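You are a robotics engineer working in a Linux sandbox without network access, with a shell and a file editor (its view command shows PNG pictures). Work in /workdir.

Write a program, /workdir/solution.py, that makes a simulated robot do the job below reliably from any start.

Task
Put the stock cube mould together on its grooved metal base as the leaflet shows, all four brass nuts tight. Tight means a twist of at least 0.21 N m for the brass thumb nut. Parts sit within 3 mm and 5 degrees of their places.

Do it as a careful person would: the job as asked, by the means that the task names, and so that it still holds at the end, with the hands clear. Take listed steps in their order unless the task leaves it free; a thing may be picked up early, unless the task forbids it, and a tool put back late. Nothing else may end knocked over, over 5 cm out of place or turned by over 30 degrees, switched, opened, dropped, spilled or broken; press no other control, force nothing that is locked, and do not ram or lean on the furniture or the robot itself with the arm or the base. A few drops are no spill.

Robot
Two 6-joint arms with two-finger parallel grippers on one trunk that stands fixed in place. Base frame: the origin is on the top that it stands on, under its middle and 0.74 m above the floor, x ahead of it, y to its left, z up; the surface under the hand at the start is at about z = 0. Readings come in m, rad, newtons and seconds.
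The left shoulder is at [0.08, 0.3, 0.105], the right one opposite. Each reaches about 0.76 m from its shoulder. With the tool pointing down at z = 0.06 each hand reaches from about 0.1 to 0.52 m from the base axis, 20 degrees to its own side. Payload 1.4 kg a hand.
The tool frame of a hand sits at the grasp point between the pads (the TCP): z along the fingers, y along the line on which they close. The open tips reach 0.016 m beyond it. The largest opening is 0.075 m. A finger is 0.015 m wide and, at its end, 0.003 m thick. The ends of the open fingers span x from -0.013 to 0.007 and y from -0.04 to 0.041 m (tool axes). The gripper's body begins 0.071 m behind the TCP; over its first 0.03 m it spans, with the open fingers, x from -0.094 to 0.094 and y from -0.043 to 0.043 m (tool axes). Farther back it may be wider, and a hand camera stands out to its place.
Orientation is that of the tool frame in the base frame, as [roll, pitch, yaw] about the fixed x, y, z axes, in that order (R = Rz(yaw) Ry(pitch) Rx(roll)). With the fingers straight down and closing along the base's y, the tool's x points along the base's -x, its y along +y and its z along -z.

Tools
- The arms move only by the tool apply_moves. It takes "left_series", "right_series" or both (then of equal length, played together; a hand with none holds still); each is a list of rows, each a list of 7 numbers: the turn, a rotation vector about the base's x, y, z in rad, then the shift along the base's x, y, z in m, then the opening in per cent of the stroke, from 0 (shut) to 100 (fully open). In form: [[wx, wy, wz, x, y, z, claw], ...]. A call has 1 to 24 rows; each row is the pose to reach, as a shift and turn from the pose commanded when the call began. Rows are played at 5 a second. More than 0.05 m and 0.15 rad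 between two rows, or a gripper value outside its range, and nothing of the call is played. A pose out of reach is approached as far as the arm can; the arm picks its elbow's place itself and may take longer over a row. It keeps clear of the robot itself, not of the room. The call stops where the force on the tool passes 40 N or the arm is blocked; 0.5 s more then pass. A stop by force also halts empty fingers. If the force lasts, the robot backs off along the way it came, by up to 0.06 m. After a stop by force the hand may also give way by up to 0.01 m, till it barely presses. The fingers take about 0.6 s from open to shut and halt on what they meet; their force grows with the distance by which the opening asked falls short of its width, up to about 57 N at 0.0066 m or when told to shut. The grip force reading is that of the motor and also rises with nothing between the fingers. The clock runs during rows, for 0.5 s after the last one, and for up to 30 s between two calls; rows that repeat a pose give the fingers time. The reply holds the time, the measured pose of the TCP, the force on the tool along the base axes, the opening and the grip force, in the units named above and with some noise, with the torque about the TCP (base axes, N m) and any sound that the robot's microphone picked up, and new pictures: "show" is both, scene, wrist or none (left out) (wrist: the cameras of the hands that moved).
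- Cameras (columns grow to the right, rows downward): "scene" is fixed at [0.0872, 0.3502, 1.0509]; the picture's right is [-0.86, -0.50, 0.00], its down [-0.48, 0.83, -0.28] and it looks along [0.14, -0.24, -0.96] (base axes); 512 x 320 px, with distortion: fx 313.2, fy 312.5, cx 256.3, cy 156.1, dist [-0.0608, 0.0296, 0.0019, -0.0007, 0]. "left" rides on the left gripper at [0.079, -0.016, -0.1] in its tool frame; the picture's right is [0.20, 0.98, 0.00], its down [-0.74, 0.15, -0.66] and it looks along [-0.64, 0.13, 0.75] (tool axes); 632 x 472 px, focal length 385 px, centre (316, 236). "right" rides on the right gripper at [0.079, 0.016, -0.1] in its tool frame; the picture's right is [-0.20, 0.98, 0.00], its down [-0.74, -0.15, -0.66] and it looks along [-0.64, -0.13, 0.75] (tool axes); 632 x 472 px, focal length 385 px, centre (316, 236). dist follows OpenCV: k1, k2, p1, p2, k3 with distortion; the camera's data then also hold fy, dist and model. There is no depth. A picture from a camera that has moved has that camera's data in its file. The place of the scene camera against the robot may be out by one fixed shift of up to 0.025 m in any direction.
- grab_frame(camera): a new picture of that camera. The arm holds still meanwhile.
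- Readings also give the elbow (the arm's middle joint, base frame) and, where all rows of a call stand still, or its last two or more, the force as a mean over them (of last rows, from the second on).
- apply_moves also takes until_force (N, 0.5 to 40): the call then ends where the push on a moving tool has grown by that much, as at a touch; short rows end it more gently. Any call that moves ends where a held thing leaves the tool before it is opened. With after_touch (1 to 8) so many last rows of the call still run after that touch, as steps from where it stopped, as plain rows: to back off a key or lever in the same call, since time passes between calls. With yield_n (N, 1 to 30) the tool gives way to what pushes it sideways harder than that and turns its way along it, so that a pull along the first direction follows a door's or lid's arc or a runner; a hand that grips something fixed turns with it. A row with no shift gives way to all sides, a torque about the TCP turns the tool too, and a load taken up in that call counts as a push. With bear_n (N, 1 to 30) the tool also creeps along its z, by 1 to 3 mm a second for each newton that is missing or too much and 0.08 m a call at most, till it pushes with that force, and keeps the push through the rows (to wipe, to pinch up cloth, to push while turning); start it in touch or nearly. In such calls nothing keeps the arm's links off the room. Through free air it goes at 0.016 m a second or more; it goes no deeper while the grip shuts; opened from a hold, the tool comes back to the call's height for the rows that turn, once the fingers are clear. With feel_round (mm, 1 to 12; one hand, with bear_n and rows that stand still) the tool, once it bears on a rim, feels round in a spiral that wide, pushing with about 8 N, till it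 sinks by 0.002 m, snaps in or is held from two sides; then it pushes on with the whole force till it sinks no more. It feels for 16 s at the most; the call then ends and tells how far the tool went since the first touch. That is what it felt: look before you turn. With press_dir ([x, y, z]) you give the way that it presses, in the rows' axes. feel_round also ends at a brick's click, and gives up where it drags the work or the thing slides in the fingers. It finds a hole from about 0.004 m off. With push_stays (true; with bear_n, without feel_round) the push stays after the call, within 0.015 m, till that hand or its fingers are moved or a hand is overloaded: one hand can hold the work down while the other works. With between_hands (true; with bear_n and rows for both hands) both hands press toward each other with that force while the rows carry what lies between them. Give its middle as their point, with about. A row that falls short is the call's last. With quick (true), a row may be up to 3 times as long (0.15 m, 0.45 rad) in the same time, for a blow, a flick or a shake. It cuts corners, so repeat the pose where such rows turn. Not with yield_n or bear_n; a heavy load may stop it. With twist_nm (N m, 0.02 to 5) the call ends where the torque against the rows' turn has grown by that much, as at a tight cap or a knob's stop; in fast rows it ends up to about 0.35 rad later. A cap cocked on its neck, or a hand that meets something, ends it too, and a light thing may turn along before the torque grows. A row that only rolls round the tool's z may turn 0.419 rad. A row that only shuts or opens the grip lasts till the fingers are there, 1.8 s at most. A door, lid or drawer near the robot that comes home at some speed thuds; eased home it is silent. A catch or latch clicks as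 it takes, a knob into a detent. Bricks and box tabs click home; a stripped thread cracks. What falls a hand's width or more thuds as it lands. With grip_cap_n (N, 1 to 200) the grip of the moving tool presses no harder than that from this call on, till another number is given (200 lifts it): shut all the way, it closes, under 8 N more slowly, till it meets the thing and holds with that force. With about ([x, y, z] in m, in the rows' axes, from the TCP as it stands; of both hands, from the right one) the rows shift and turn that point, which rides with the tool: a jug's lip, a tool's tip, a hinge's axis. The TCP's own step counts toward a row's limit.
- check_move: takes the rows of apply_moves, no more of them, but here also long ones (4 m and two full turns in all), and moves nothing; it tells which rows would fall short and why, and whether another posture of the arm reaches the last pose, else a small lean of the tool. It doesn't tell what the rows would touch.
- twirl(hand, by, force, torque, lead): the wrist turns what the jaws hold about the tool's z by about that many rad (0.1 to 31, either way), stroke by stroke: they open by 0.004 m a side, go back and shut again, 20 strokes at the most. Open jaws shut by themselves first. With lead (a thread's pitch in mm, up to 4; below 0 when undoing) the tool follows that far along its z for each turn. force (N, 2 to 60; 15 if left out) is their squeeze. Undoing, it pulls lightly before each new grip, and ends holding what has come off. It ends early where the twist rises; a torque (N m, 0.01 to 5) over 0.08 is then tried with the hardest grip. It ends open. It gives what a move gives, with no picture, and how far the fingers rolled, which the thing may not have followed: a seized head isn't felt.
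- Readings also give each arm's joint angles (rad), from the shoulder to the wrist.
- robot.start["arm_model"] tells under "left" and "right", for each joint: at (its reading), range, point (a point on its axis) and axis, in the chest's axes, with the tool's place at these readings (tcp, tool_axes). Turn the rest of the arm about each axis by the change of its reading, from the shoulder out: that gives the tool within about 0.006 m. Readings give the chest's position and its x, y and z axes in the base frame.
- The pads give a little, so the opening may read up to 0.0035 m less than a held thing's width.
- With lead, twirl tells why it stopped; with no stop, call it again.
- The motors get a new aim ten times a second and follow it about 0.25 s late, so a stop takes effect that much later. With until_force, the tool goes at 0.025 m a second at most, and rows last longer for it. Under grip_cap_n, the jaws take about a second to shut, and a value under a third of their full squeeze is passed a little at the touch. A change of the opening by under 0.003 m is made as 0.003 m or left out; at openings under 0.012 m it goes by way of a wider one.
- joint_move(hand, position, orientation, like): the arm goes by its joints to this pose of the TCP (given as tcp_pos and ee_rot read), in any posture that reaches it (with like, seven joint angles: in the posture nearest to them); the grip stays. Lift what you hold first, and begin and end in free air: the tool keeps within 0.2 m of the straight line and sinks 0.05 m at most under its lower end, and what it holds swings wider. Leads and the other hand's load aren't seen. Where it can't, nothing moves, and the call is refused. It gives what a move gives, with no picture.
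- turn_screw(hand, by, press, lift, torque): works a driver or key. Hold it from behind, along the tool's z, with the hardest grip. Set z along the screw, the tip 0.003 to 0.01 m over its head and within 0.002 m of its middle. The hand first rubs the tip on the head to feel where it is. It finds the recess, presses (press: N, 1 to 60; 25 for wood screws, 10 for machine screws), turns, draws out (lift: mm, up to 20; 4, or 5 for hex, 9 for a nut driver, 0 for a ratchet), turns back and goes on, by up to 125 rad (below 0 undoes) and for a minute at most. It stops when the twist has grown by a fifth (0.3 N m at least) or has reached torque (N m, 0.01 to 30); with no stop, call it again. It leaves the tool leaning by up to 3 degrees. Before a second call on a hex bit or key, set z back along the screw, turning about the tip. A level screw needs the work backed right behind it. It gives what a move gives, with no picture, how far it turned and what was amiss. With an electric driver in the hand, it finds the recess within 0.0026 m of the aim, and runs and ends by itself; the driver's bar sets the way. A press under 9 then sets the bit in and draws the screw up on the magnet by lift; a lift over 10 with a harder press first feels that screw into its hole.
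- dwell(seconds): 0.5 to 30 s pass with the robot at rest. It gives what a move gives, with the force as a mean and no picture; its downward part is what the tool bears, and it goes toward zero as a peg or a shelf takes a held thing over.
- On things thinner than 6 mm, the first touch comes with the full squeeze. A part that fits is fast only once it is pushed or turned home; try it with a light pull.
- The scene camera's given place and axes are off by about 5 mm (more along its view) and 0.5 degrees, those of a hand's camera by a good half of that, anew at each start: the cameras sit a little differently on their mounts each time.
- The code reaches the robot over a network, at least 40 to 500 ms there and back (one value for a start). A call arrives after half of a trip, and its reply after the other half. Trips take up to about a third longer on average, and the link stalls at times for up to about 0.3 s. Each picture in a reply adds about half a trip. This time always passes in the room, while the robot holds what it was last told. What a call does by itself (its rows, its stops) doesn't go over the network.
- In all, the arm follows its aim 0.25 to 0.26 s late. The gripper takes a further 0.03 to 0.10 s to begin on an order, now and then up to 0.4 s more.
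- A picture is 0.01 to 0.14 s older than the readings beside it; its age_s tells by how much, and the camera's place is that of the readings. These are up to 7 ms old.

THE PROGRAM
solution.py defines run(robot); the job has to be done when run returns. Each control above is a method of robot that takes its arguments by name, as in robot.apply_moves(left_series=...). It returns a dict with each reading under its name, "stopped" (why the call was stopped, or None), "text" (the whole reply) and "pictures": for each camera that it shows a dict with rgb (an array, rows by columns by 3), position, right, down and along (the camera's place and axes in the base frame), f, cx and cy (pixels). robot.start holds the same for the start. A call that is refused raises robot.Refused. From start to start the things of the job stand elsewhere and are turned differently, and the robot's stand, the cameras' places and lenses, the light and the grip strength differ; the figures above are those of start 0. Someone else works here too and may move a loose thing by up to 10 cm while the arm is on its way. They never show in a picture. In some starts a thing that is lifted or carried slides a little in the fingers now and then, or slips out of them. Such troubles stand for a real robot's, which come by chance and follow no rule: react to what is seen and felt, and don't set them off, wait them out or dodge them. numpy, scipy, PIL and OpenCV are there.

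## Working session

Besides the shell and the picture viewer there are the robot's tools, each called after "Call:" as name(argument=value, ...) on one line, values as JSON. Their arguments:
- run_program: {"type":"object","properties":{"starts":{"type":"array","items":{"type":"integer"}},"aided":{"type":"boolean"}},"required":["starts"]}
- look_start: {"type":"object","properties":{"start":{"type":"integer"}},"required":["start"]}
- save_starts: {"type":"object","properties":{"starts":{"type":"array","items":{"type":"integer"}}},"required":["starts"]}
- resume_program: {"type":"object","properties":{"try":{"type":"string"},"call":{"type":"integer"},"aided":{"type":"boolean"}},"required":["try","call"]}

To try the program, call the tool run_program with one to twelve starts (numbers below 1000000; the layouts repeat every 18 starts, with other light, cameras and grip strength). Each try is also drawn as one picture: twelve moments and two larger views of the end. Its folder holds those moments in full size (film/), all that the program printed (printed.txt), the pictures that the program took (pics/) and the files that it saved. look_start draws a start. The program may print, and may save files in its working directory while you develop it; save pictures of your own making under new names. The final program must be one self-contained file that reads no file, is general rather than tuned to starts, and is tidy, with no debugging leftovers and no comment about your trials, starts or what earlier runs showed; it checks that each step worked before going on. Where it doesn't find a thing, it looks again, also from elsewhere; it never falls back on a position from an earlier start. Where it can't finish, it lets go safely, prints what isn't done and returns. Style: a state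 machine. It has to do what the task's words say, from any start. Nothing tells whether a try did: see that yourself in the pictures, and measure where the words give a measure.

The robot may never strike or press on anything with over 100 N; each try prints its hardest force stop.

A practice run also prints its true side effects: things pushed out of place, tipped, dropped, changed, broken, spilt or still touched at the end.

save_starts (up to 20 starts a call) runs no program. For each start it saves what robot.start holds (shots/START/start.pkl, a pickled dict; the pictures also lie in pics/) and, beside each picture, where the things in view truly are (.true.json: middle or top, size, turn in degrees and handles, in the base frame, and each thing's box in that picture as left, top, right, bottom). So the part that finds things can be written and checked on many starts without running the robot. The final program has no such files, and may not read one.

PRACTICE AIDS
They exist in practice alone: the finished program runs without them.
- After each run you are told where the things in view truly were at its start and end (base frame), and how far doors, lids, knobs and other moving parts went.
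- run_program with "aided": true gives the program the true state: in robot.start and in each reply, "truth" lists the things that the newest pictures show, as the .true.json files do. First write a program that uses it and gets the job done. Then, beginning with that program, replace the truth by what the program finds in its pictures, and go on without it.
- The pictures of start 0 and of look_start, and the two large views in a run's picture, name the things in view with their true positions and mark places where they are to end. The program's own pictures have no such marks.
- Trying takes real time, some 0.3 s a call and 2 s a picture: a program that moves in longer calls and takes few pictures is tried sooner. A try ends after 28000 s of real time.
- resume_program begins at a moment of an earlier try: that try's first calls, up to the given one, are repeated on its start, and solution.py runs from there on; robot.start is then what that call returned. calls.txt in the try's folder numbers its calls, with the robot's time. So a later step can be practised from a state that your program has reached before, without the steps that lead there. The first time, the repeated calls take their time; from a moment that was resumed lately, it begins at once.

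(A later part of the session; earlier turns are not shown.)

```bash
cd /workdir && cat src/70_bench.py
```

```text
# ----------------------------------------------------------------------------------------------
# The bench: moving about, keeping an eye on the parts, finding and gripping them
# ----------------------------------------------------------------------------------------------

CARRY_HEIGHT = 0.108
SHAKEN = spread(0.003, 0.01)
# The pads centre what they hold, and let it slide and swivel only in their own plane.
GRIPPED = spread((0.001, 0.0004, 0.0008), (0.01, 0.015, 0.006))
SLIPPED = spread((0.0015, 0.0003, 0.004), (0.005, 0.1, 0.005))
# How high over its seat a part may seem to be and still be home: about half of what it stands out when caught.
HOME = {"long slat": 0.0035, "cross slat": 0.0035, "lid": 0.0035, "bar": 0.007, "nut": 0.003}

View = collections.namedtuple("View", "hand picture q")


def eye_of(view):
    return view.hand.pose_at(view.q) @ view.hand.camera.local


def covers(shape, T, other):
    """Whether a shape lying at T covers the middle of another pose."""
    return (np.abs(apply(inverse(T), other[:3, 3])[:2]) < np.array(shape.size[:2]) / 2 + 0.006).all()


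def astray(part, target):
    """How far a part's underside is off a target at most, whichever way round it fits: sideways, and upward."""
    outline, off = part.shape.outline(), inverse(where(target)) @ part.pose()
    outline = outline[outline[:, 2] == 0]
    spin = yaw_of(off) if part.kind == "nut" else np.pi * round(yaw_of(off) / np.pi)
    shifts = apply(off @ flat(yaw=-spin), outline) - outline
    return np.abs(shifts[:, :2]).max(), shifts[:, 2].max()


def is_home(part, target):
    sideways, upward = astray(part, target)
    centred = sideways < 0.004 and (part.kind != "lid" or apart(part.pose(), where(target)) < 0.0025)
    return centred and -0.01 < upward < HOME[part.kind] and tilt_of(part.pose()) < 0.07


def play_in_seat(kind):
    if kind.endswith("slat"):
        return spread((0.0005, 0.0005, 0.0001), (0.015, 0.001, 0.003))
    if kind == "nut":
        return spread((0.0003, 0.0003, 0.001), 0.005)
    return spread((0.001, 0.001, 0.0004), (0.005, 0.005, 0.008))


def lodge(part, parent, local):
    part.seat = local
    part.put(parent, local, play_in_seat(part.kind))


class Bench:
    def __init__(self, robot):
        self.robot, self.belief = robot, Belief()
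        self.hands = [Hand(robot, self.belief, side) for side in SIDES]
        self.room = Room(self.belief, self.hands)
        self.planner = Planner(self.belief, self.hands, self.room)
        self.things = {kind: [self.belief.part(kind) for _ in range(count)] for kind, (count, _) in LOOKS.items()}
        self.base = self.things["base"][0]
        for size in ("long", "cross"):
            rack = self.things[size + " rack"][0]
            self.things[size + " slat"] = [self.belief.part(size + " slat") for _ in rack.shape.slots]
            for slat, y in zip(self.things[size + " slat"], rack.shape.slots):
                lodge(slat, rack, flat(0, y, RACK_FLOOR))
        self.hints, self.last_seen = {kind: [] for kind in SHAPES}, {}
        self.unparked = []

    def held(self):
        return next((hand.held for hand in self.hands if hand.held), None)

    def seated(self, kind):
        return [part for part in self.things[kind] if part.parent is self.base and part.seat is not None]

    def open_seats(self, kind):
        return [Target(self.base, seat, True) for seat in LEAFLET[kind]
                if all(apart(seat, part.seat) > 0.01 for part in self.seated(kind))]

    # Moving about

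    @staticmethod
    def headroom(hand, T):
        """How far a hand at T has to rise for it and its load to clear all parts."""
        return max(0.0, CARRY_HEIGHT - apply(T, hand.loaded_points())[:, 2].min())

    def park(self, but=None):
        """Takes the empty hands out of the way."""
        for hand in [hand for hand in self.unparked if hand is not but and not hand.held]:
            self.swing(hand, hand.parked())
            self.unparked.remove(hand)

    def travel(self, hand, goal, opening=None):
        self.park(but=hand)
        if hand not in self.unparked:
            self.unparked.append(hand)
        self.swing(hand, goal, opening)

    def swing(self, hand, goal, opening=None):
        """Goes up, over and down to a pose, by a way that the robot allows. Empty fingers take an opening on the way."""
        claw = hand.claw if opening is None or hand.held else 100 * opening / STROKE
        for out, over in itertools.product(*[hand.exits(T, self.headroom(hand, T)) for T in (hand.pose(), goal)]):
            up = [hand.posture(T) for T in hand.line(out)]
            down = [hand.posture(shifted(goal, (over - goal)[:3, 3] * share)) for share in (1, 0.5, 0)]
            way = self.crossing(hand, up[-1], down[0]) + down[1:]
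            if not hand.barred(up + way):
                hand.follow(up + way, [hand.claw] * len(up) + [claw] * len(way))
                return
        self.planner.mishaps.append((hand, goal))
        raise OutOfReach(f"the {hand.side} arm finds no way to {goal[:3, 3].round(3)}")

    def crossing(self, hand, first, last):
        """The joint readings between two postures: the straight way if it is clear, or else the clearest."""
        points, drawn_in, ways = hand.loaded_points(), hand.posture(hand.stance(0, 0.2)), []
        for stops in ([], [np.r_[last[0], first[1:]]], [np.r_[first[0], last[1:]]],
                      [np.r_[q[0], drawn_in[1:5], q[5]] for q in (first, last)], [np.r_[0, q[1:]] for q in (first, last)]):
            stops = [first, *stops, last]
            way = [q for a, b in zip(stops, stops[1:]) for q in np.linspace(a, b, int(np.abs(b - a).max() / 0.15) + 2)[1:]]
            gap = min(min(self.room.clearance(apply(hand.pose_at(q), points), [hand.held]), hand.leeway(q) / 2) for q in way)
            ways.append((gap - 0.002 * len(stops), way))
            if gap > 0.012:
                break
        return max(ways, key=lambda way: way[0])[1]

    def rise(self, hand):
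        """Draws a hand straight up out of the work, as far as it can go."""
        if (height := min(0.04, self.headroom(hand, hand.pose()))) > 0.005:
            with contextlib.suppress(OutOfReach):
                hand.go(raised(hand.pose(), height), 0.012)

    def retreat(self, hand):
        """Gets a hand clear after a mishap. It keeps only a part that it truly carries."""
        if hand.held:
            hand.open_to(0, 3)
            if hand.opening < 0.002:
                self.forget(hand.held)
                hand.held = None
        if hand.held is None and hand.claw == 0:
            hand.relax()
            hand.open_to(hand.opening + 0.014, 2, grip_cap_n=200)
        if self.held() is not hand.held and apart(hand.pose(), self.held().pose()) < 0.1:
            hand.go(hand.pose() @ flat(z=-0.05), 0.012)
        self.rise(hand)

    # Keeping an eye on the parts

    def in_view(self, hand):
        """The known parts near a hand, with those that sit in something set back to their seats."""
        parts = [part for part in self.belief.known() if apart(part.root().pose(), hand.pose()) < 0.36]
        for part in parts:
            if part.seat is not None:
                lodge(part, part.parent, part.seat)
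        return parts

    def sight(self, hand, *need, doubts=(), alone=(), may_hide=None):
        """Takes a picture in which the parts in need, with all that they are in or hold, have to be as believed."""
        picture, held = hand.look(), [hand.held] if hand.held else []
        if held and hand.opening < 0.002:
            raise Lost(hand.held)
        groups = [self.belief.family(part) for part in need] + [[part] for part in (*alone, *held)]
        parts = list(dict.fromkeys(self.in_view(hand) + sum(groups, [])))
        doubts = [{hand: SHAKEN, **{part: SLIPPED / 2 for part in held}}, *({part: 2 * SLIPPED} for part in held),
                  *doubts, {hand: 2.5 * SHAKEN}]
        return self.belief.observe(picture, hand.camera, parts, groups, doubts, may_hide)

    def watch(self, hand, part, may_hide=None):
        """Looks at the held part, if any, and at a part that someone may have moved, if any."""
        root = part and part.root()
        if part and self.sight(hand, part, alone={part} - {root}, doubts=[{root: lying(0.012, 0.15)}], may_hide=may_hide):
            return
        if hand.held and not self.sight(hand):
            raise Lost(hand.held)
        if part:
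            raise Lost(part if part is not root and self.sight(hand, root) else root)

    def recount(self, picture, hand, part):
        """Tries a part at its echoes, as slots look alike and so does a bar along its length. Gives the match that is kept."""
        before, results = self.belief.save(), []
        for shift in (np.zeros(3), *part.shape.echoes):
            part.local = part.local @ flat(*shift)
            part.loosen(spread(0.002 * (shift != 0), 0) + (part is hand.held) * SLIPPED / 4)
            match = Match.of(self.belief.learn(picture, hand.camera, self.belief.family(part)).values())
            results.append((match.evidence() - 400 * np.linalg.norm(shift), match, self.belief.save() if shift.any() else before))
            self.belief.restore(before)
        _, match, saved = max(results, key=lambda result: result[0])
        self.belief.restore(saved)
        return match

    @staticmethod
    def aim(hand, goal, look, rounds=2, **bounds):
        """Looks and corrects until the tool is at goal(), which changes with each look."""
        for _ in range(rounds):
            look()
            if not hand.settle(goal(), **bounds):
                return

    # Finding parts

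    def missing(self):
        return [kind for kind, things in self.things.items() if any(part.local is None for part in things)]

    def forget(self, part):
        self.last_seen[part], self.hints[part.kind] = part.pose(), []
        part.parent = part.local = part.seat = None

    def lost(self, kind):
        """The missing parts of a kind that have been seen before."""
        return [part for part in self.things[kind] if part.local is None and part in self.last_seen]

    def may_have_fallen(self, kind):
        return kind in GRIPS and bool(self.lost(kind))

    def taken(self, T):
        """Whether a known part lies at this place."""
        return any(covers(part.shape, part.pose(), T) for part in self.belief.parts if part.on_table())

    def sightings(self, picture, eye, kind):
        added = {part.shape.colour: 0.7 for part in self.belief.family(self.things[kind][0])} if kind == "base" else {}
        return sightings(picture, eye, kind, {**added, **LOOKS[kind][1]}) if kind in LOOKS else []

    def confirm(self, view, kind, place):
        """Takes a missing part to lie near a place if its edges show there."""
        hand, part = view.hand, next(part for part in self.things[kind] if part.local is None)
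        yaws = (0.0, np.pi) if part in self.last_seen and len(self.belief.family(part)) > 1 else (0.0,)
        others, before, results = self.in_view(hand), self.belief.save(), []
        for yaw in yaws:
            part.put(None, place @ flat(yaw=yaw), lying(0.014, 0.12))
            family = self.belief.family(part)
            matches = self.belief.observe(view.picture, hand.camera, others + family, [family], [{hand: SHAKEN}])
            if matches and part.shape.echoes:
                matches = [self.recount(view.picture, hand, part)]
            found, doubt, after = part.local, self.belief.doubt(part, hand.camera), self.belief.save()
            self.belief.restore(before)
            shows = matches and matches[0].good(0.62 if kind == "nut" else 0.7, 40)
            if shows and doubt[:2].max() < 0.004 and not self.taken(found):
                results.append((matches[0].edges, after))
        if results:
            self.belief.restore(max(results, key=lambda result: result[0])[1])
            for other in self.belief.known("bar", "nut"):
                if other is not part and other.on_table() and covers(part.shape, part.local, other.pose()):
                    self.forget(other)

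    @staticmethod
    def view(hand):
        return View(hand, hand.look(), hand.q)

    def review(self, views):
        """Learns what some views show of the known parts."""
        for view in views:
            view.hand.recall(view.q)
            if known := self.in_view(view.hand):
                self.belief.observe(view.picture, view.hand.camera, known, [known], [{view.hand: SHAKEN}])

    def seek(self, view, kind, fresh):
        """Tries the hints for a kind of part that a view's fresh sightings bear out."""
        view.hand.recall(view.q)
        tried, hints = [], self.hints[kind] + [(0.7, self.last_seen[part]) for part in self.lost(kind)]
        for _, place in sorted(hints, key=lambda hint: -hint[0]):
            outline = apply(inverse(eye_of(view)) @ place, SHAPES[kind].outline())
            shown = view.picture.lookup(view.picture.free, view.picture.pixels(outline)).mean() > 0.65
            backed = any(apart(place, T) < 0.05 and merit > 0.55 for merit, T in fresh)
            repeated = any(apart(place, T) < 0.02 and abs(wrap(yaw_of(place) - yaw_of(T), np.pi)) < 0.2 for T in tried)
            if kind in self.missing() and shown and backed and not repeated and not self.taken(place) and len(tried) < 4:
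                tried.append(place)
                self.confirm(view, kind, place)

    def hunt(self, views, part, place):
        """Looks round a place for a part that may lie any way up, or may have dropped into a seat or a slot.

        If something like the part shows, but not well in every view, it gives that pose as a lead.
        """
        hunt, shape, others = Hunt(self.room, part.shape), part.shape, self.belief.known(part.kind)
        for view in views:
            self.review([view])
            hunt.add(view.picture, view.hand.camera, self.in_view(view.hand))
        targets = self.planner.slots(part) + (self.open_seats(part.kind) if self.base.local is not None else [])
        guesses = [*hunt.likeliest(place, 6), place, *(T for _, T in self.hints[part.kind])]
        guesses = sorted((T for guess in guesses for T in (guess, overturned(shape, guess))), key=hunt.merit_of)[-11:]
        guesses += [self.last_seen[part], *sorted(map(where, targets), key=hunt.merit_of)[-2:]]
        results = []

        def attempt(guess):
            part.put(None, guess, spread(0.003, 0.06))
            matches = []
            for view in views[1:] + views:
                view.hand.recall(view.q)
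                parts = list(dict.fromkeys([part, *self.in_view(view.hand)]))
                matches.append(self.belief.learn(view.picture, view.hand.camera, parts)[part])
            matches, merit = matches[-len(views):], hunt.merit_of(part.local)
            match = Match.of(matches)
            alone = all(np.linalg.norm(apply(part.local - other.pose(), hunt.middle)) > 0.008 for other in others)
            sure = match.good(0.7) and all(match.good(0.45, 18) for match in matches)
            credit = alone * (merit > 0.2) * above_table(apply(part.local, shape.edges[:, :3])[:, 2].min())
            results.append((credit * match.good(0.6, 60) * match.evidence(), sure))
            return results[-1][0]

        if not self.belief.settle_on(guesses, attempt):
            return None
        T = plainest(part.kind, part.local)
        if not max(results)[1]:
            part.local = None
            return T
        if home := next((target for target in targets if is_home(part, target)), None):
            lodge(part, home.parent, home.local)
        elif apply(T, shape.outline())[:, 2].max() < shape.size[2] + 0.003 and tilt_of(T) < 0.15:
            part.put(None, flat(*T[:2, 3], 0, yaw_of(T)), lying(0.002, 0.03))
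        else:
            part.put(None, T, spread(0.002, 0.03))
        return None

    def discover(self, views, hunted=None, place=None):
        """Looks for the missing parts in some views, the large ones first, and charts the table. Gives the hunt's lead."""
        postures = [hand.q for hand in self.hands]
        self.review(views)
        for kind in self.missing():
            seen = [(view, fresh) for view in views if (fresh := self.sightings(view.picture, eye_of(view), kind))]
            for view, fresh in sorted(seen, key=lambda pair: -pair[1][0][0]):
                self.hints[kind] += fresh
                if kind in self.missing() and not self.may_have_fallen(kind):
                    self.seek(view, kind, fresh)
            if len(views) > 1 and kind not in self.missing():
                self.review([view for view, _ in seen])
        lead = hunted and self.hunt(views, hunted, place)
        self.room.chart([(view.picture, eye_of(view)) for view in views])
        for hand, q in zip(self.hands, postures):
            hand.recall(q)
        return lead

    def glance(self, data):
        """Takes hints from a picture of the scene camera."""
        picture = Picture(data)
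        for kind in self.missing():
            self.hints[kind] += self.sightings(picture, picture.place, kind)

    def sweep(self, radius=0.14, spin=0.0):
        """Swings the hands over the table, looking for parts and mapping what is in the way."""
        views = []
        for hand in self.lookouts():
            for heading in np.linspace(-1.25 if radius < 0.16 else -0.8, PARKED if radius < 0.16 else 0.7, 7):
                with contextlib.suppress(OutOfReach):
                    self.travel(hand, hand.stance(heading, radius, spin * hand.outward), STROKE)
                    views.append(self.view(hand))
        self.discover(views)

    def lookouts(self):
        """The hands to search with: a hand that holds something is not put aside."""
        return [hand for hand in self.hands if hand.held] or self.hands

    def vantages(self, T, back=0.03, height=0.135, hands=None):
        """Hands and poses from which a place can be seen well, the easiest first."""
        options = []
        for hand, spin, tilt in itertools.product(hands or self.lookouts(), (0, -0.8, 0.8, -1.6, 1.6), (0, 0.2, 0.4)):
            yaw = hand.heading_to(T) + spin
            wanted = tool_down(flat(*T[:2, 3], height, yaw)[:3] @ (-back - 0.2 * tilt, 0, 0, 1), yaw, tilt)
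            for view in hand.exits(wanted, self.headroom(hand, wanted)):
                x, y, z = apply(inverse(view @ hand.camera.local), T[:3, 3])
                off_centre = max(0, abs(y / z + 0.12) - 0.27, abs(x) / z - 0.5)
                cost = self.planner.strain(hand, view, 0, STROKE, hand.held) + tilt + 0.3 * abs(spin) + 6 * off_centre
                if cost < BEARABLE:
                    options.append((cost + self.planner.aversion(hand, view), hand, view))
        return [option[1:] for option in sorted(options, key=lambda option: option[0])]

    def visit(self, kind, place, follow_up=True):
        """Takes a closer look at a place, from three sides if a part may have fallen there."""
        hunted, views = self.lost(kind)[0] if self.may_have_fallen(kind) else None, []
        for hand, view in self.vantages(flat(*place[:2, 3]), 0.03 + SHAPES[kind].size[0] / 5):
            if len(views) < (3 if hunted else 1) and all(apart(view @ hand.camera.local, eye_of(other)) > 0.05 for other in views):
                with contextlib.suppress(OutOfReach):
                    self.travel(hand, view, STROKE)
                views.append(self.view(hand))
        if views and (lead := self.discover(views, hunted, place)) is not None and follow_up:
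            self.visit(kind, lead, False)

    def visit_hints(self, kind, radius=0.0):
        """Visits where a missing kind of part was last seen, or a ring round that, and where something like it showed."""
        angles = self.belief.random.uniform(0, 2 * np.pi) + np.arange(3 if radius else 1) * 2 * np.pi / 3
        for place, angle in itertools.product([self.last_seen[part] for part in self.lost(kind)], angles):
            if kind in self.missing():
                self.visit(kind, shifted(place, radius * turn(EZ * angle)[0]))
        for _ in range(3):
            hints = [hint for hint in self.hints[kind] if not self.taken(hint[1])]
            if kind not in self.missing() or not hints:
                return
            place = max(hints, key=lambda hint: hint[0])[1]
            self.visit(kind, place)
            self.hints[kind] = [hint for hint in self.hints[kind] if apart(hint[1], place) > 0.03]

    # Gripping

    def pick(self, plan):
        hand, part, grip = plan.hand, plan.part, plan.grip
        above = apply(inverse(grip.tips), part.shape.outline())[:, 2].max() + 0.009

        def goal(height=0.0):
            return attitude(part) @ flat(yaw=plan.spin) @ shifted(grip.tool, height * grip.tips[:3, 2])

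        def look(doubtful=part):
            self.watch(hand, part)
            if doubtful.shape.echoes and plan.meeting is None:
                self.recount(hand.picture, hand, doubtful)

        planned = part.pose()
        self.travel(hand, goal(0.06 if plan.meeting is None else STAND_OFF), grip.opening)
        look(part.root())
        if apart(planned, part.pose()) > 0.03:
            raise Setback(f"the {part.kind} has been moved")
        hand.go(goal(above))
        self.aim(hand, lambda: goal(above), look, side=0.002, height=0.003, lean=0.03, yaw=0.03)
        hand.go(goal())
        self.aim(hand, goal, look, side=0.0015, height=0.002, lean=0.025, yaw=0.025)
        hand.open_to(0, 2)
        if abs(hand.opening - grip.width) > 0.003:
            hand.open_to(grip.opening, 2)
            raise Setback(f"the fingers didn't close on the {part.kind} as they should")
        tips = inverse(grip.tool) @ grip.tips
        slide = twist_of(inverse(hand.pose() @ tips) @ goal() @ tips) * (1, 0, 1, 0, 1, 0)
        part.seat, hand.held, hand.grip = None, part, grip
        part.put(hand, tips @ step(slide) @ inverse(grip.tips), GRIPPED, grip.tips)

    def hand_over(self, plan):
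        """Offers a held part to the plan's hand, and lets go once that has it."""
        giver = plan.part.parent
        self.rise(giver)
        self.watch(giver, None)
        self.travel(giver, plan.meeting @ inverse(plan.part.local))
        self.watch(giver, None)
        self.pick(plan)
        giver.held = None
        self.retreat(giver)
        self.park()
```

```bash
cd /workdir && cat src/74_fit.py src/76_screw.py src/80_job.py
```

```text
# ----------------------------------------------------------------------------------------------
# Putting a held part into its place
# ----------------------------------------------------------------------------------------------

# Where a held bar is along its length shows least well, so its attempts are spread out that way.
BAR_SHIFTS = (0.0, 0.0035, -0.0035, 0.0065)


class Fitting:
    def __init__(self, bench, plan):
        self.bench, self.hand, self.part, self.target = bench, plan.hand, plan.part, plan.target
        self.gate = GATES[self.part.kind] if self.target.seat else 0.016
        self.slotted = self.part.kind == "long slat" or self.part.kind == "cross slat" and not self.target.seat
        self.pitch, self.shift = 0.004 / (self.part.shape.size[0] / 2), 0.0

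    def goal(self, z, x=0.0, y=0.0, yaw=0.0, pitch=0.0):
        """The tool pose that has the part this far off its target."""
        off = flat(x + self.shift, y, 0, yaw) @ pose(turn(-EY * pitch), 0)
        return raised(where(self.target) @ off @ inverse(self.part.local), z)

    def height(self):
        return astray(self.part, self.target)[1]

    def strayed(self):
        return astray(self.part, self.target)[0] > (0.012 if self.part.kind == "bar" else 0.0045)

    def interlocked(self):
        """Whether a cross slat is so deep in the long slats that it could drag them out with it."""
        if self.part.kind != "cross slat" or not self.target.seat or self.target.parent.local is None:
            return False
        sideways, upward = astray(self.part, self.target)
        return sideways < 0.012 and upward < 0.02

    def look(self):
        self.bench.watch(self.hand, self.target.parent, may_hide=self.target.parent if self.part.kind == "lid" else None)
        if self.part.shape.echoes:
            self.bench.recount(self.hand.picture, self.hand, self.part)

    def carry(self):
        """Lifts the part and brings it over its target. The lid hides the base, so that is first seen from two sides."""
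        bench, hand = self.bench, self.hand
        bench.rise(hand)
        bench.watch(hand, None)
        if self.part.kind == "lid" and self.target.seat:
            for spin in (0.9, -0.9):
                bench.travel(hand, shifted(self.goal(0.05), turn(EZ * (spin + yaw_of(self.goal(0)))) @ (-0.07, 0, 0)))
                bench.watch(hand, self.target.parent)
        bench.travel(hand, self.goal(self.gate + 0.03))
        self.look()

    def fit(self):
        hand, drift = self.hand, 0.0
        if self.target.parent is None:
            hand.go(self.goal(self.gate))
            hand.go(self.goal(-0.002), 0.005, touch=True)
            return
        ready = (self.gate, 0.003, 0, 0, self.pitch) if self.slotted else (self.gate,)
        for attempt, shift in enumerate(BAR_SHIFTS):
            self.shift = shift * (self.part.kind == "bar")
            if not self.interlocked():
                if self.height() < self.gate / 2:
                    hand.go(raised(hand.pose(), self.gate - self.height()), 0.012)
                hand.go(self.goal(*ready))
                self.bench.aim(hand, lambda: self.goal(*ready), self.look, 3, side=0.001, height=0.0015 if self.slotted else 0.0025)
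            elif attempt > 1:
                break
            if self.slotted:
                self.slot_in(drift)
            else:
                self.ease_in(0.5 + 0.5 * attempt)
            self.look()
            if self.height() < HOME[self.part.kind] and not self.strayed():
                if self.part.kind == "lid" and apart(self.part.pose(), where(self.target)) > 0.0009:
                    self.bench.aim(hand, lambda: self.goal(0.002), self.look, 3, side=0.0006, height=0.001, lean=0.01)
                return
            drift = np.clip(drift + 0.7 * (inverse(where(self.target)) @ self.part.pose())[1, 3], -0.003, 0.003)
        raise Misfit(f"the {self.part.kind} doesn't go home")

    def slot_in(self, drift):
        """Feels a slat's near end into its slot, draws it up against the slot's end, and lets the rest down."""
        pitch = self.pitch
        path = [(0.012, 0.003, 0, pitch)] + [(0.008, 0.003, yaw, pitch) for yaw in (0, 0.012, 0.025, 0, -0.012, -0.025, -0.012, 0)]
        pushes = [(0, 0, 0)] * 2 + [(0, 0, -1)] * 7
        path += [(0.006, 0, 0, pitch), (0.005, 0, 0, 0.8 * pitch), (0.004, 0, 0, 0.4 * pitch)]
        pushes += [(-1.5, 0, -1), (-2.5, 0, -1), (-2.5, 0, -1)]
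        for k, yaw in enumerate((0, 0.012, 0, -0.012, 0, 0.015, 0, -0.015, 0, 0)):
            path.append((max(0.0, 0.003 - 0.001 * k), 0, yaw, 0))
            pushes.append((-2.0 * (k < 5), 0, -2))
        poses = [self.goal(z, x, -drift, yaw, slope) for z, x, yaw, slope in path]
        self.hand.trace(poses, pushes=np.array(pushes) @ where(self.target)[:3, :3].T, touch=True)

    def ease_in(self, sway):
        """Lets the part down in short steps that steer it back over its seat, and wriggles it where it catches."""
        hand, catches = self.hand, 0
        if self.height() > self.gate - 0.003:
            hand.go(self.goal(self.gate - 0.004))
            hand.settle(self.goal((inverse(where(self.target)) @ self.part.pose())[2, 3]), side=0.0012, height=0.002, tries=2)
        for count in range(1, 16):
            before = self.height()
            hand.trace([self.goal(max(before - drop, -0.001)) for drop in (0.0025, 0.005)], touch=True)
            if self.height() < 0.0015 or self.strayed() and not self.interlocked():
                return
            caught = self.height() > before - 0.0012
            if caught or count % 3 == 2:
                self.look()
            if caught:
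                if catches == 3 or catches and self.height() < HOME[self.part.kind]:
                    return
                catches += 1
                self.wriggle(sway + 0.5 * catches)

    def wriggle(self, sway):
        """Presses the part down lightly while it sways round its place; a slat between notches only sways lengthwise."""
        height, angles = self.height(), np.arange(20) * np.pi / 4
        across = not (self.part.kind == "cross slat" and height < 0.022)
        size = np.interp(angles, (0, 2 * np.pi, 3.5 * np.pi, angles[-1]), (0.4, 1, 1, 0))
        heights = np.interp(angles, (0, 3 * np.pi), (height, max(0.0, height - 0.004)))
        rounds = np.c_[np.cos(angles), across * np.sin(angles), across * np.sin(1.5 * angles)] * size[:, None]
        poses = [self.goal(z, *offset) for z, offset in zip(heights, rounds * (0.0015, 0.0015, 0.012))]
        self.hand.trace(poses, pushes=(rounds * (sway, sway, 0) - EZ) @ where(self.target)[:3, :3].T, touch=True)

    def release(self):
        hand, part, target = self.hand, self.part, self.target
        hand.relax()
        local = inverse(target.parent.pose()) @ part.pose() if target.seat and self.height() > HOME[part.kind] else target.local
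        hand.open_to(hand.grip.opening, 2)
        hand.held = None
        doubt = spread((0.0015, 0.0015, 0.002), (0.03, 0.02, 0.015)) if target.parent else lying(0.004, 0.04)
        part.put(target.parent, local, doubt)
        hand.go(raised(hand.pose(), 0.035), 0.012)

    def inspect(self):
        """Makes sure that the part sits in its target after it was let go."""
        bench, hand, part, target = self.bench, self.hand, self.part, self.target
        if part.kind == "lid":
            for _, view in bench.vantages(part.pose(), 0.13, hands=[hand])[:1]:
                bench.travel(hand, view)
        doubt = spread((0.003, 0.003, 0.007), (0.08, 0.05, 0.03)) if target.parent else lying(0.01, 0.1)
        seen = tilt_of(target.local) < 0.1 and bench.sight(hand, part, alone=[part], doubts=[{part: doubt}])
        if not seen or target.parent and not is_home(part, target):
            raise Lost(part)
        if target.parent:
            lodge(part, target.parent, target.local)


# ----------------------------------------------------------------------------------------------
# Turning a nut on its stud
# ----------------------------------------------------------------------------------------------

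# Twists as the wrist reads them (N m), which is about 0.1 more than the nut bears.
SNUG, FIRM, TIGHT = 0.2, 0.3, 0.42


class Screwing:
    def __init__(self, bench, nut):
        self.bench, self.nut = bench, nut
        self.hand, self.grip, self.yaws = bench.planner.strokes(nut)

    def goal(self, yaw, height=0.0):
        return raised(flat(*self.nut.pose()[:3, 3], yaw) @ self.grip.tool, height)

    def look(self):
        nut = self.nut
        if not self.bench.sight(self.hand, nut, alone=[nut], doubts=[{nut: spread((0, 0, 0.003), 0)}]):
            self.bench.watch(self.hand, nut)
        nut.seat = flat(*nut.seat[:2, 3], np.clip(nut.local[2, 3], BAR_TOP, NUT_START))

    def approach(self):
        middle = np.median(self.yaws)
        self.bench.travel(self.hand, self.goal(middle, 0.025), self.grip.opening)
        self.look()
        self.hand.go(self.goal(middle))

    def wind_up(self):
        """Swings the open fingers back to where a stroke begins, and centres them on the nut."""
        hand, yaws = self.hand, self.yaws
        now = wrap(yaw_of(hand.pose() @ inverse(self.grip.tool)) - yaws.mean()) + yaws.mean()
        hand.trace([self.goal(yaw) for yaw in yaws[yaws >= min(now, yaws[0])][::3][::-1]], speed=3)
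        self.bench.aim(hand, lambda: self.goal(yaws[0]), self.look, side=0.0025, height=0.002, lean=0.03, yaw=0.1)

    def let_go(self):
        self.hand.relax()
        self.hand.open_to(self.grip.opening, 2, grip_cap_n=200)

    def run_down(self):
        """Spins the nut down to just over its bar, with a light grip."""
        self.approach()
        for _ in range(int(70 / np.ptp(self.yaws))):
            self.wind_up()
            if self.nut.seat[2, 3] < BAR_TOP + 0.0013:
                return
            self.hand.open_to(0, 3, grip_cap_n=25)
            self.hand.trace([self.goal(yaw) for yaw in self.yaws[::-3][::-1]], speed=3, touch=True)
            self.let_go()
        raise Setback("the nut doesn't run down")

    def twist(self):
        hand = self.hand
        return (hand.torque + np.cross(hand.pose()[:3, 3] - self.nut.pose()[:3, 3], hand.force))[2]

    def tighten(self):
        """Turns the nut on with the hardest grip, a bit at a time, until it holds against the resting wrist.

        Weak fingers slip before the twist reads tight; then a long run of firm readings will do.
        """
        self.approach()
        firm = 0
        for _ in range(int(32 / np.ptp(self.yaws))):
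            self.wind_up()
            self.hand.open_to(0, 3, grip_cap_n=200)
            yaws, count = self.yaws[1:], 2
            while len(yaws):
                self.hand.trace([self.goal(yaw) for yaw in yaws[:count]], touch=True)
                twist = self.twist()
                firm += twist > FIRM
                if twist > TIGHT or firm > 8:
                    self.let_go()
                    return
                yaws, count = yaws[count:], 3 if firm or twist > SNUG else 8
            self.let_go()
        raise Setback("the nut doesn't get tight")


# ----------------------------------------------------------------------------------------------
# The job
# ----------------------------------------------------------------------------------------------

# Sweeps of the hands (radius and spin), each of which shows the table from another side.
SWEEPS = ((0.22, 0.0), (0.2, -1.4), (0.14, 0.0), (0.2, 1.4))
PATIENCE = 12
# Where the machine goes on to when one of its last states fails.
WAY_OUT = {"give_up": "set_down", "set_down": "clear", "clear": "report"}


class Job:
    """The state machine. Each state is a method that gives the name of the next one."""

    def __init__(self, robot):
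        self.robot, self.bench = robot, Bench(robot)
        self.state = "survey"
        self.kind = self.wanted = self.plan = self.fitting = self.trouble = None
        self.detours = self.searches = self.sweeps = 0
        self.rounds = collections.Counter()

    def run(self):
        while self.state:
            try:
                self.state = getattr(self, self.state)()
            except (Setback, self.robot.Refused) as trouble:
                print(f"{self.state}: {trouble}")
                self.trouble, self.detours = trouble, self.detours + 1
                self.state = WAY_OUT.get(self.state, "give_up" if self.detours > PATIENCE else "recover")

    def survey(self):
        for hand in self.bench.hands:
            hand.calibrate(self.robot.start["pictures"][hand.side])
        self.bench.glance(self.robot.start["pictures"]["scene"])
        self.bench.sweep()
        for kind in self.bench.missing():
            self.bench.visit_hints(kind)
        return "choose"

    def choose(self):
        """Finds the step that is due. A part that stays missing waits, as the others of its kind may be hiding it."""
        bench = self.bench
        self.kind = next((kind for kind in LEAFLET if bench.open_seats(kind)), None)
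        needed = [bench.base] if bench.held() or not self.kind else [bench.base, *(part.root() for part in bench.things[self.kind])]
        self.wanted = next((thing.kind for thing in needed if thing.local is None), None)
        if self.wanted == "base" or self.wanted and (self.searches < 2 or not self.at_hand()):
            return "search"
        return "consider" if self.kind else "screw"

    def at_hand(self):
        return [part for part in self.bench.belief.known(self.kind) if part not in self.bench.seated(self.kind)]

    def search(self):
        bench = self.bench
        bench.park()
        bench.glance(self.robot.grab_frame(camera="scene")["pictures"]["scene"])
        bench.visit_hints(self.wanted)
        if self.wanted in bench.missing():
            self.sweeps += 1
            if self.wanted in LOOKS:
                bench.sweep(*SWEEPS[(self.sweeps - 1) % len(SWEEPS)])
            bench.visit_hints(self.wanted, 0.09 + 0.07 * (self.searches % 3))
        if self.wanted in bench.missing():
            self.searches += 1
            raise Setback(f"a {self.wanted} is still missing")
        return "choose"

    def consider(self):
        """Plans the next move. What is held comes first, then what lies loose on the base."""
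        bench, held = self.bench, self.bench.held()
        parts = [held] if held else self.at_hand()
        parts = [part for part in parts if covers(bench.base.shape, bench.base.pose(), part.pose())] or parts
        seats = sorted(bench.open_seats(self.kind), key=lambda seat: -apart(where(seat), parts[0].root().pose()))
        seats = [seat for seat in seats if astray(parts[0], seat)[0] < 0.014] or seats
        plan = parts[0].kind == self.kind and bench.planner.plan(parts, seats[:1] if self.kind.endswith("slat") else seats)
        self.plan = plan or held and bench.planner.aside(held)
        if not self.plan:
            if not held:
                bench.forget(parts[0].root())
            raise Setback(f"no way was found to bring a {self.kind} to its place")
        self.fitting = Fitting(bench, self.plan)
        if not held:
            return "pick"
        return "carry" if self.plan.meeting is None else "hand_over"

    def pick(self):
        self.bench.pick(self.plan)
        return "consider" if self.plan.grip in SIDE_GRIPS[self.kind] else "carry"

    def hand_over(self):
        self.bench.hand_over(self.plan)
        return "carry"

    def carry(self):
        if not self.fitting.interlocked():
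            self.fitting.carry()
        return "fit"

    def fit(self):
        self.fitting.fit()
        return "release"

    def release(self):
        self.fitting.release()
        return "inspect"

    def inspect(self):
        self.fitting.inspect()
        if self.plan.target.seat:
            return "progress"
        self.detours += 1
        return "give_up" if self.detours > PATIENCE else "choose"

    def screw(self):
        """Goes round the nuts three times: to run them down, to tighten them, and to make sure that they stayed tight."""
        nut = min(self.bench.seated("nut"), key=lambda nut: (self.rounds[nut], nut.pose()[1, 3]))
        if self.rounds[nut] == 3:
            return "clear"
        if self.rounds[nut] == 0:
            Screwing(self.bench, nut).run_down()
        else:
            Screwing(self.bench, nut).tighten()
        self.rounds[nut] += 1
        return "progress"

    def progress(self):
        self.detours = self.searches = 0
        self.bench.planner.mishaps.clear()
        return "choose"

    def recover(self):
        bench = self.bench
        bench.planner.mishaps += [(hand, hand.pose()) for hand in bench.unparked]
        if bench.held() and self.fitting.interlocked():
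            return "release"
        if isinstance(self.trouble, Lost) and self.trouble.part is bench.held():
            self.trouble.part.loosen(2 * SLIPPED)
        elif isinstance(self.trouble, Lost):
            bench.forget(self.trouble.part)
        for hand in bench.unparked:
            bench.retreat(hand)
        return "regrip" if isinstance(self.trouble, Misfit) and not self.kind.endswith("slat") else "choose"

    def regrip(self):
        """Sets down a part that wouldn't go in, to be taken anew: it may have shifted in the fingers unseen."""
        bench = self.bench
        if not (plan := bench.held() and bench.planner.aside(bench.held())):
            return "choose"
        self.plan, self.fitting = plan, Fitting(bench, plan)
        return "carry"

    def give_up(self):
        """Puts a part that is still held into a rack or onto the table."""
        bench = self.bench
        if bench.held() and not self.fitting.interlocked():
            for hand in bench.unparked:
                bench.retreat(hand)
            bench.park()
            plan = bench.held() and bench.planner.aside(bench.held())
            if not plan:
                return "set_down"
            self.fitting = Fitting(bench, plan)
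            self.fitting.carry()
            self.fitting.fit()
        if bench.held():
            self.fitting.release()
        return "clear"

    def set_down(self):
        """Lowers a part that couldn't be put away until it touches something."""
        if part := self.bench.held():
            hand = part.parent
            hand.go(raised(hand.pose(), -apply(hand.pose(), hand.loaded_points())[:, 2].min()), 0.005, until_force=6)
        return "clear"

    def clear(self):
        for hand in self.bench.unparked:
            hand.held = None
            self.bench.retreat(hand)
        self.bench.park()
        return "report"

    def report(self):
        undone = [f"{count} x {kind} not in place" for kind in LEAFLET if (count := len(self.bench.open_seats(kind)))]
        if loose := sum(self.rounds[nut] < 2 for nut in self.bench.things["nut"]):
            undone.append(f"{loose} x nut not tight")
        print("Not done: " + ", ".join(undone) if undone else "The mould is together and its four nuts are tight.")


def run(robot):
    Job(robot).run()
```

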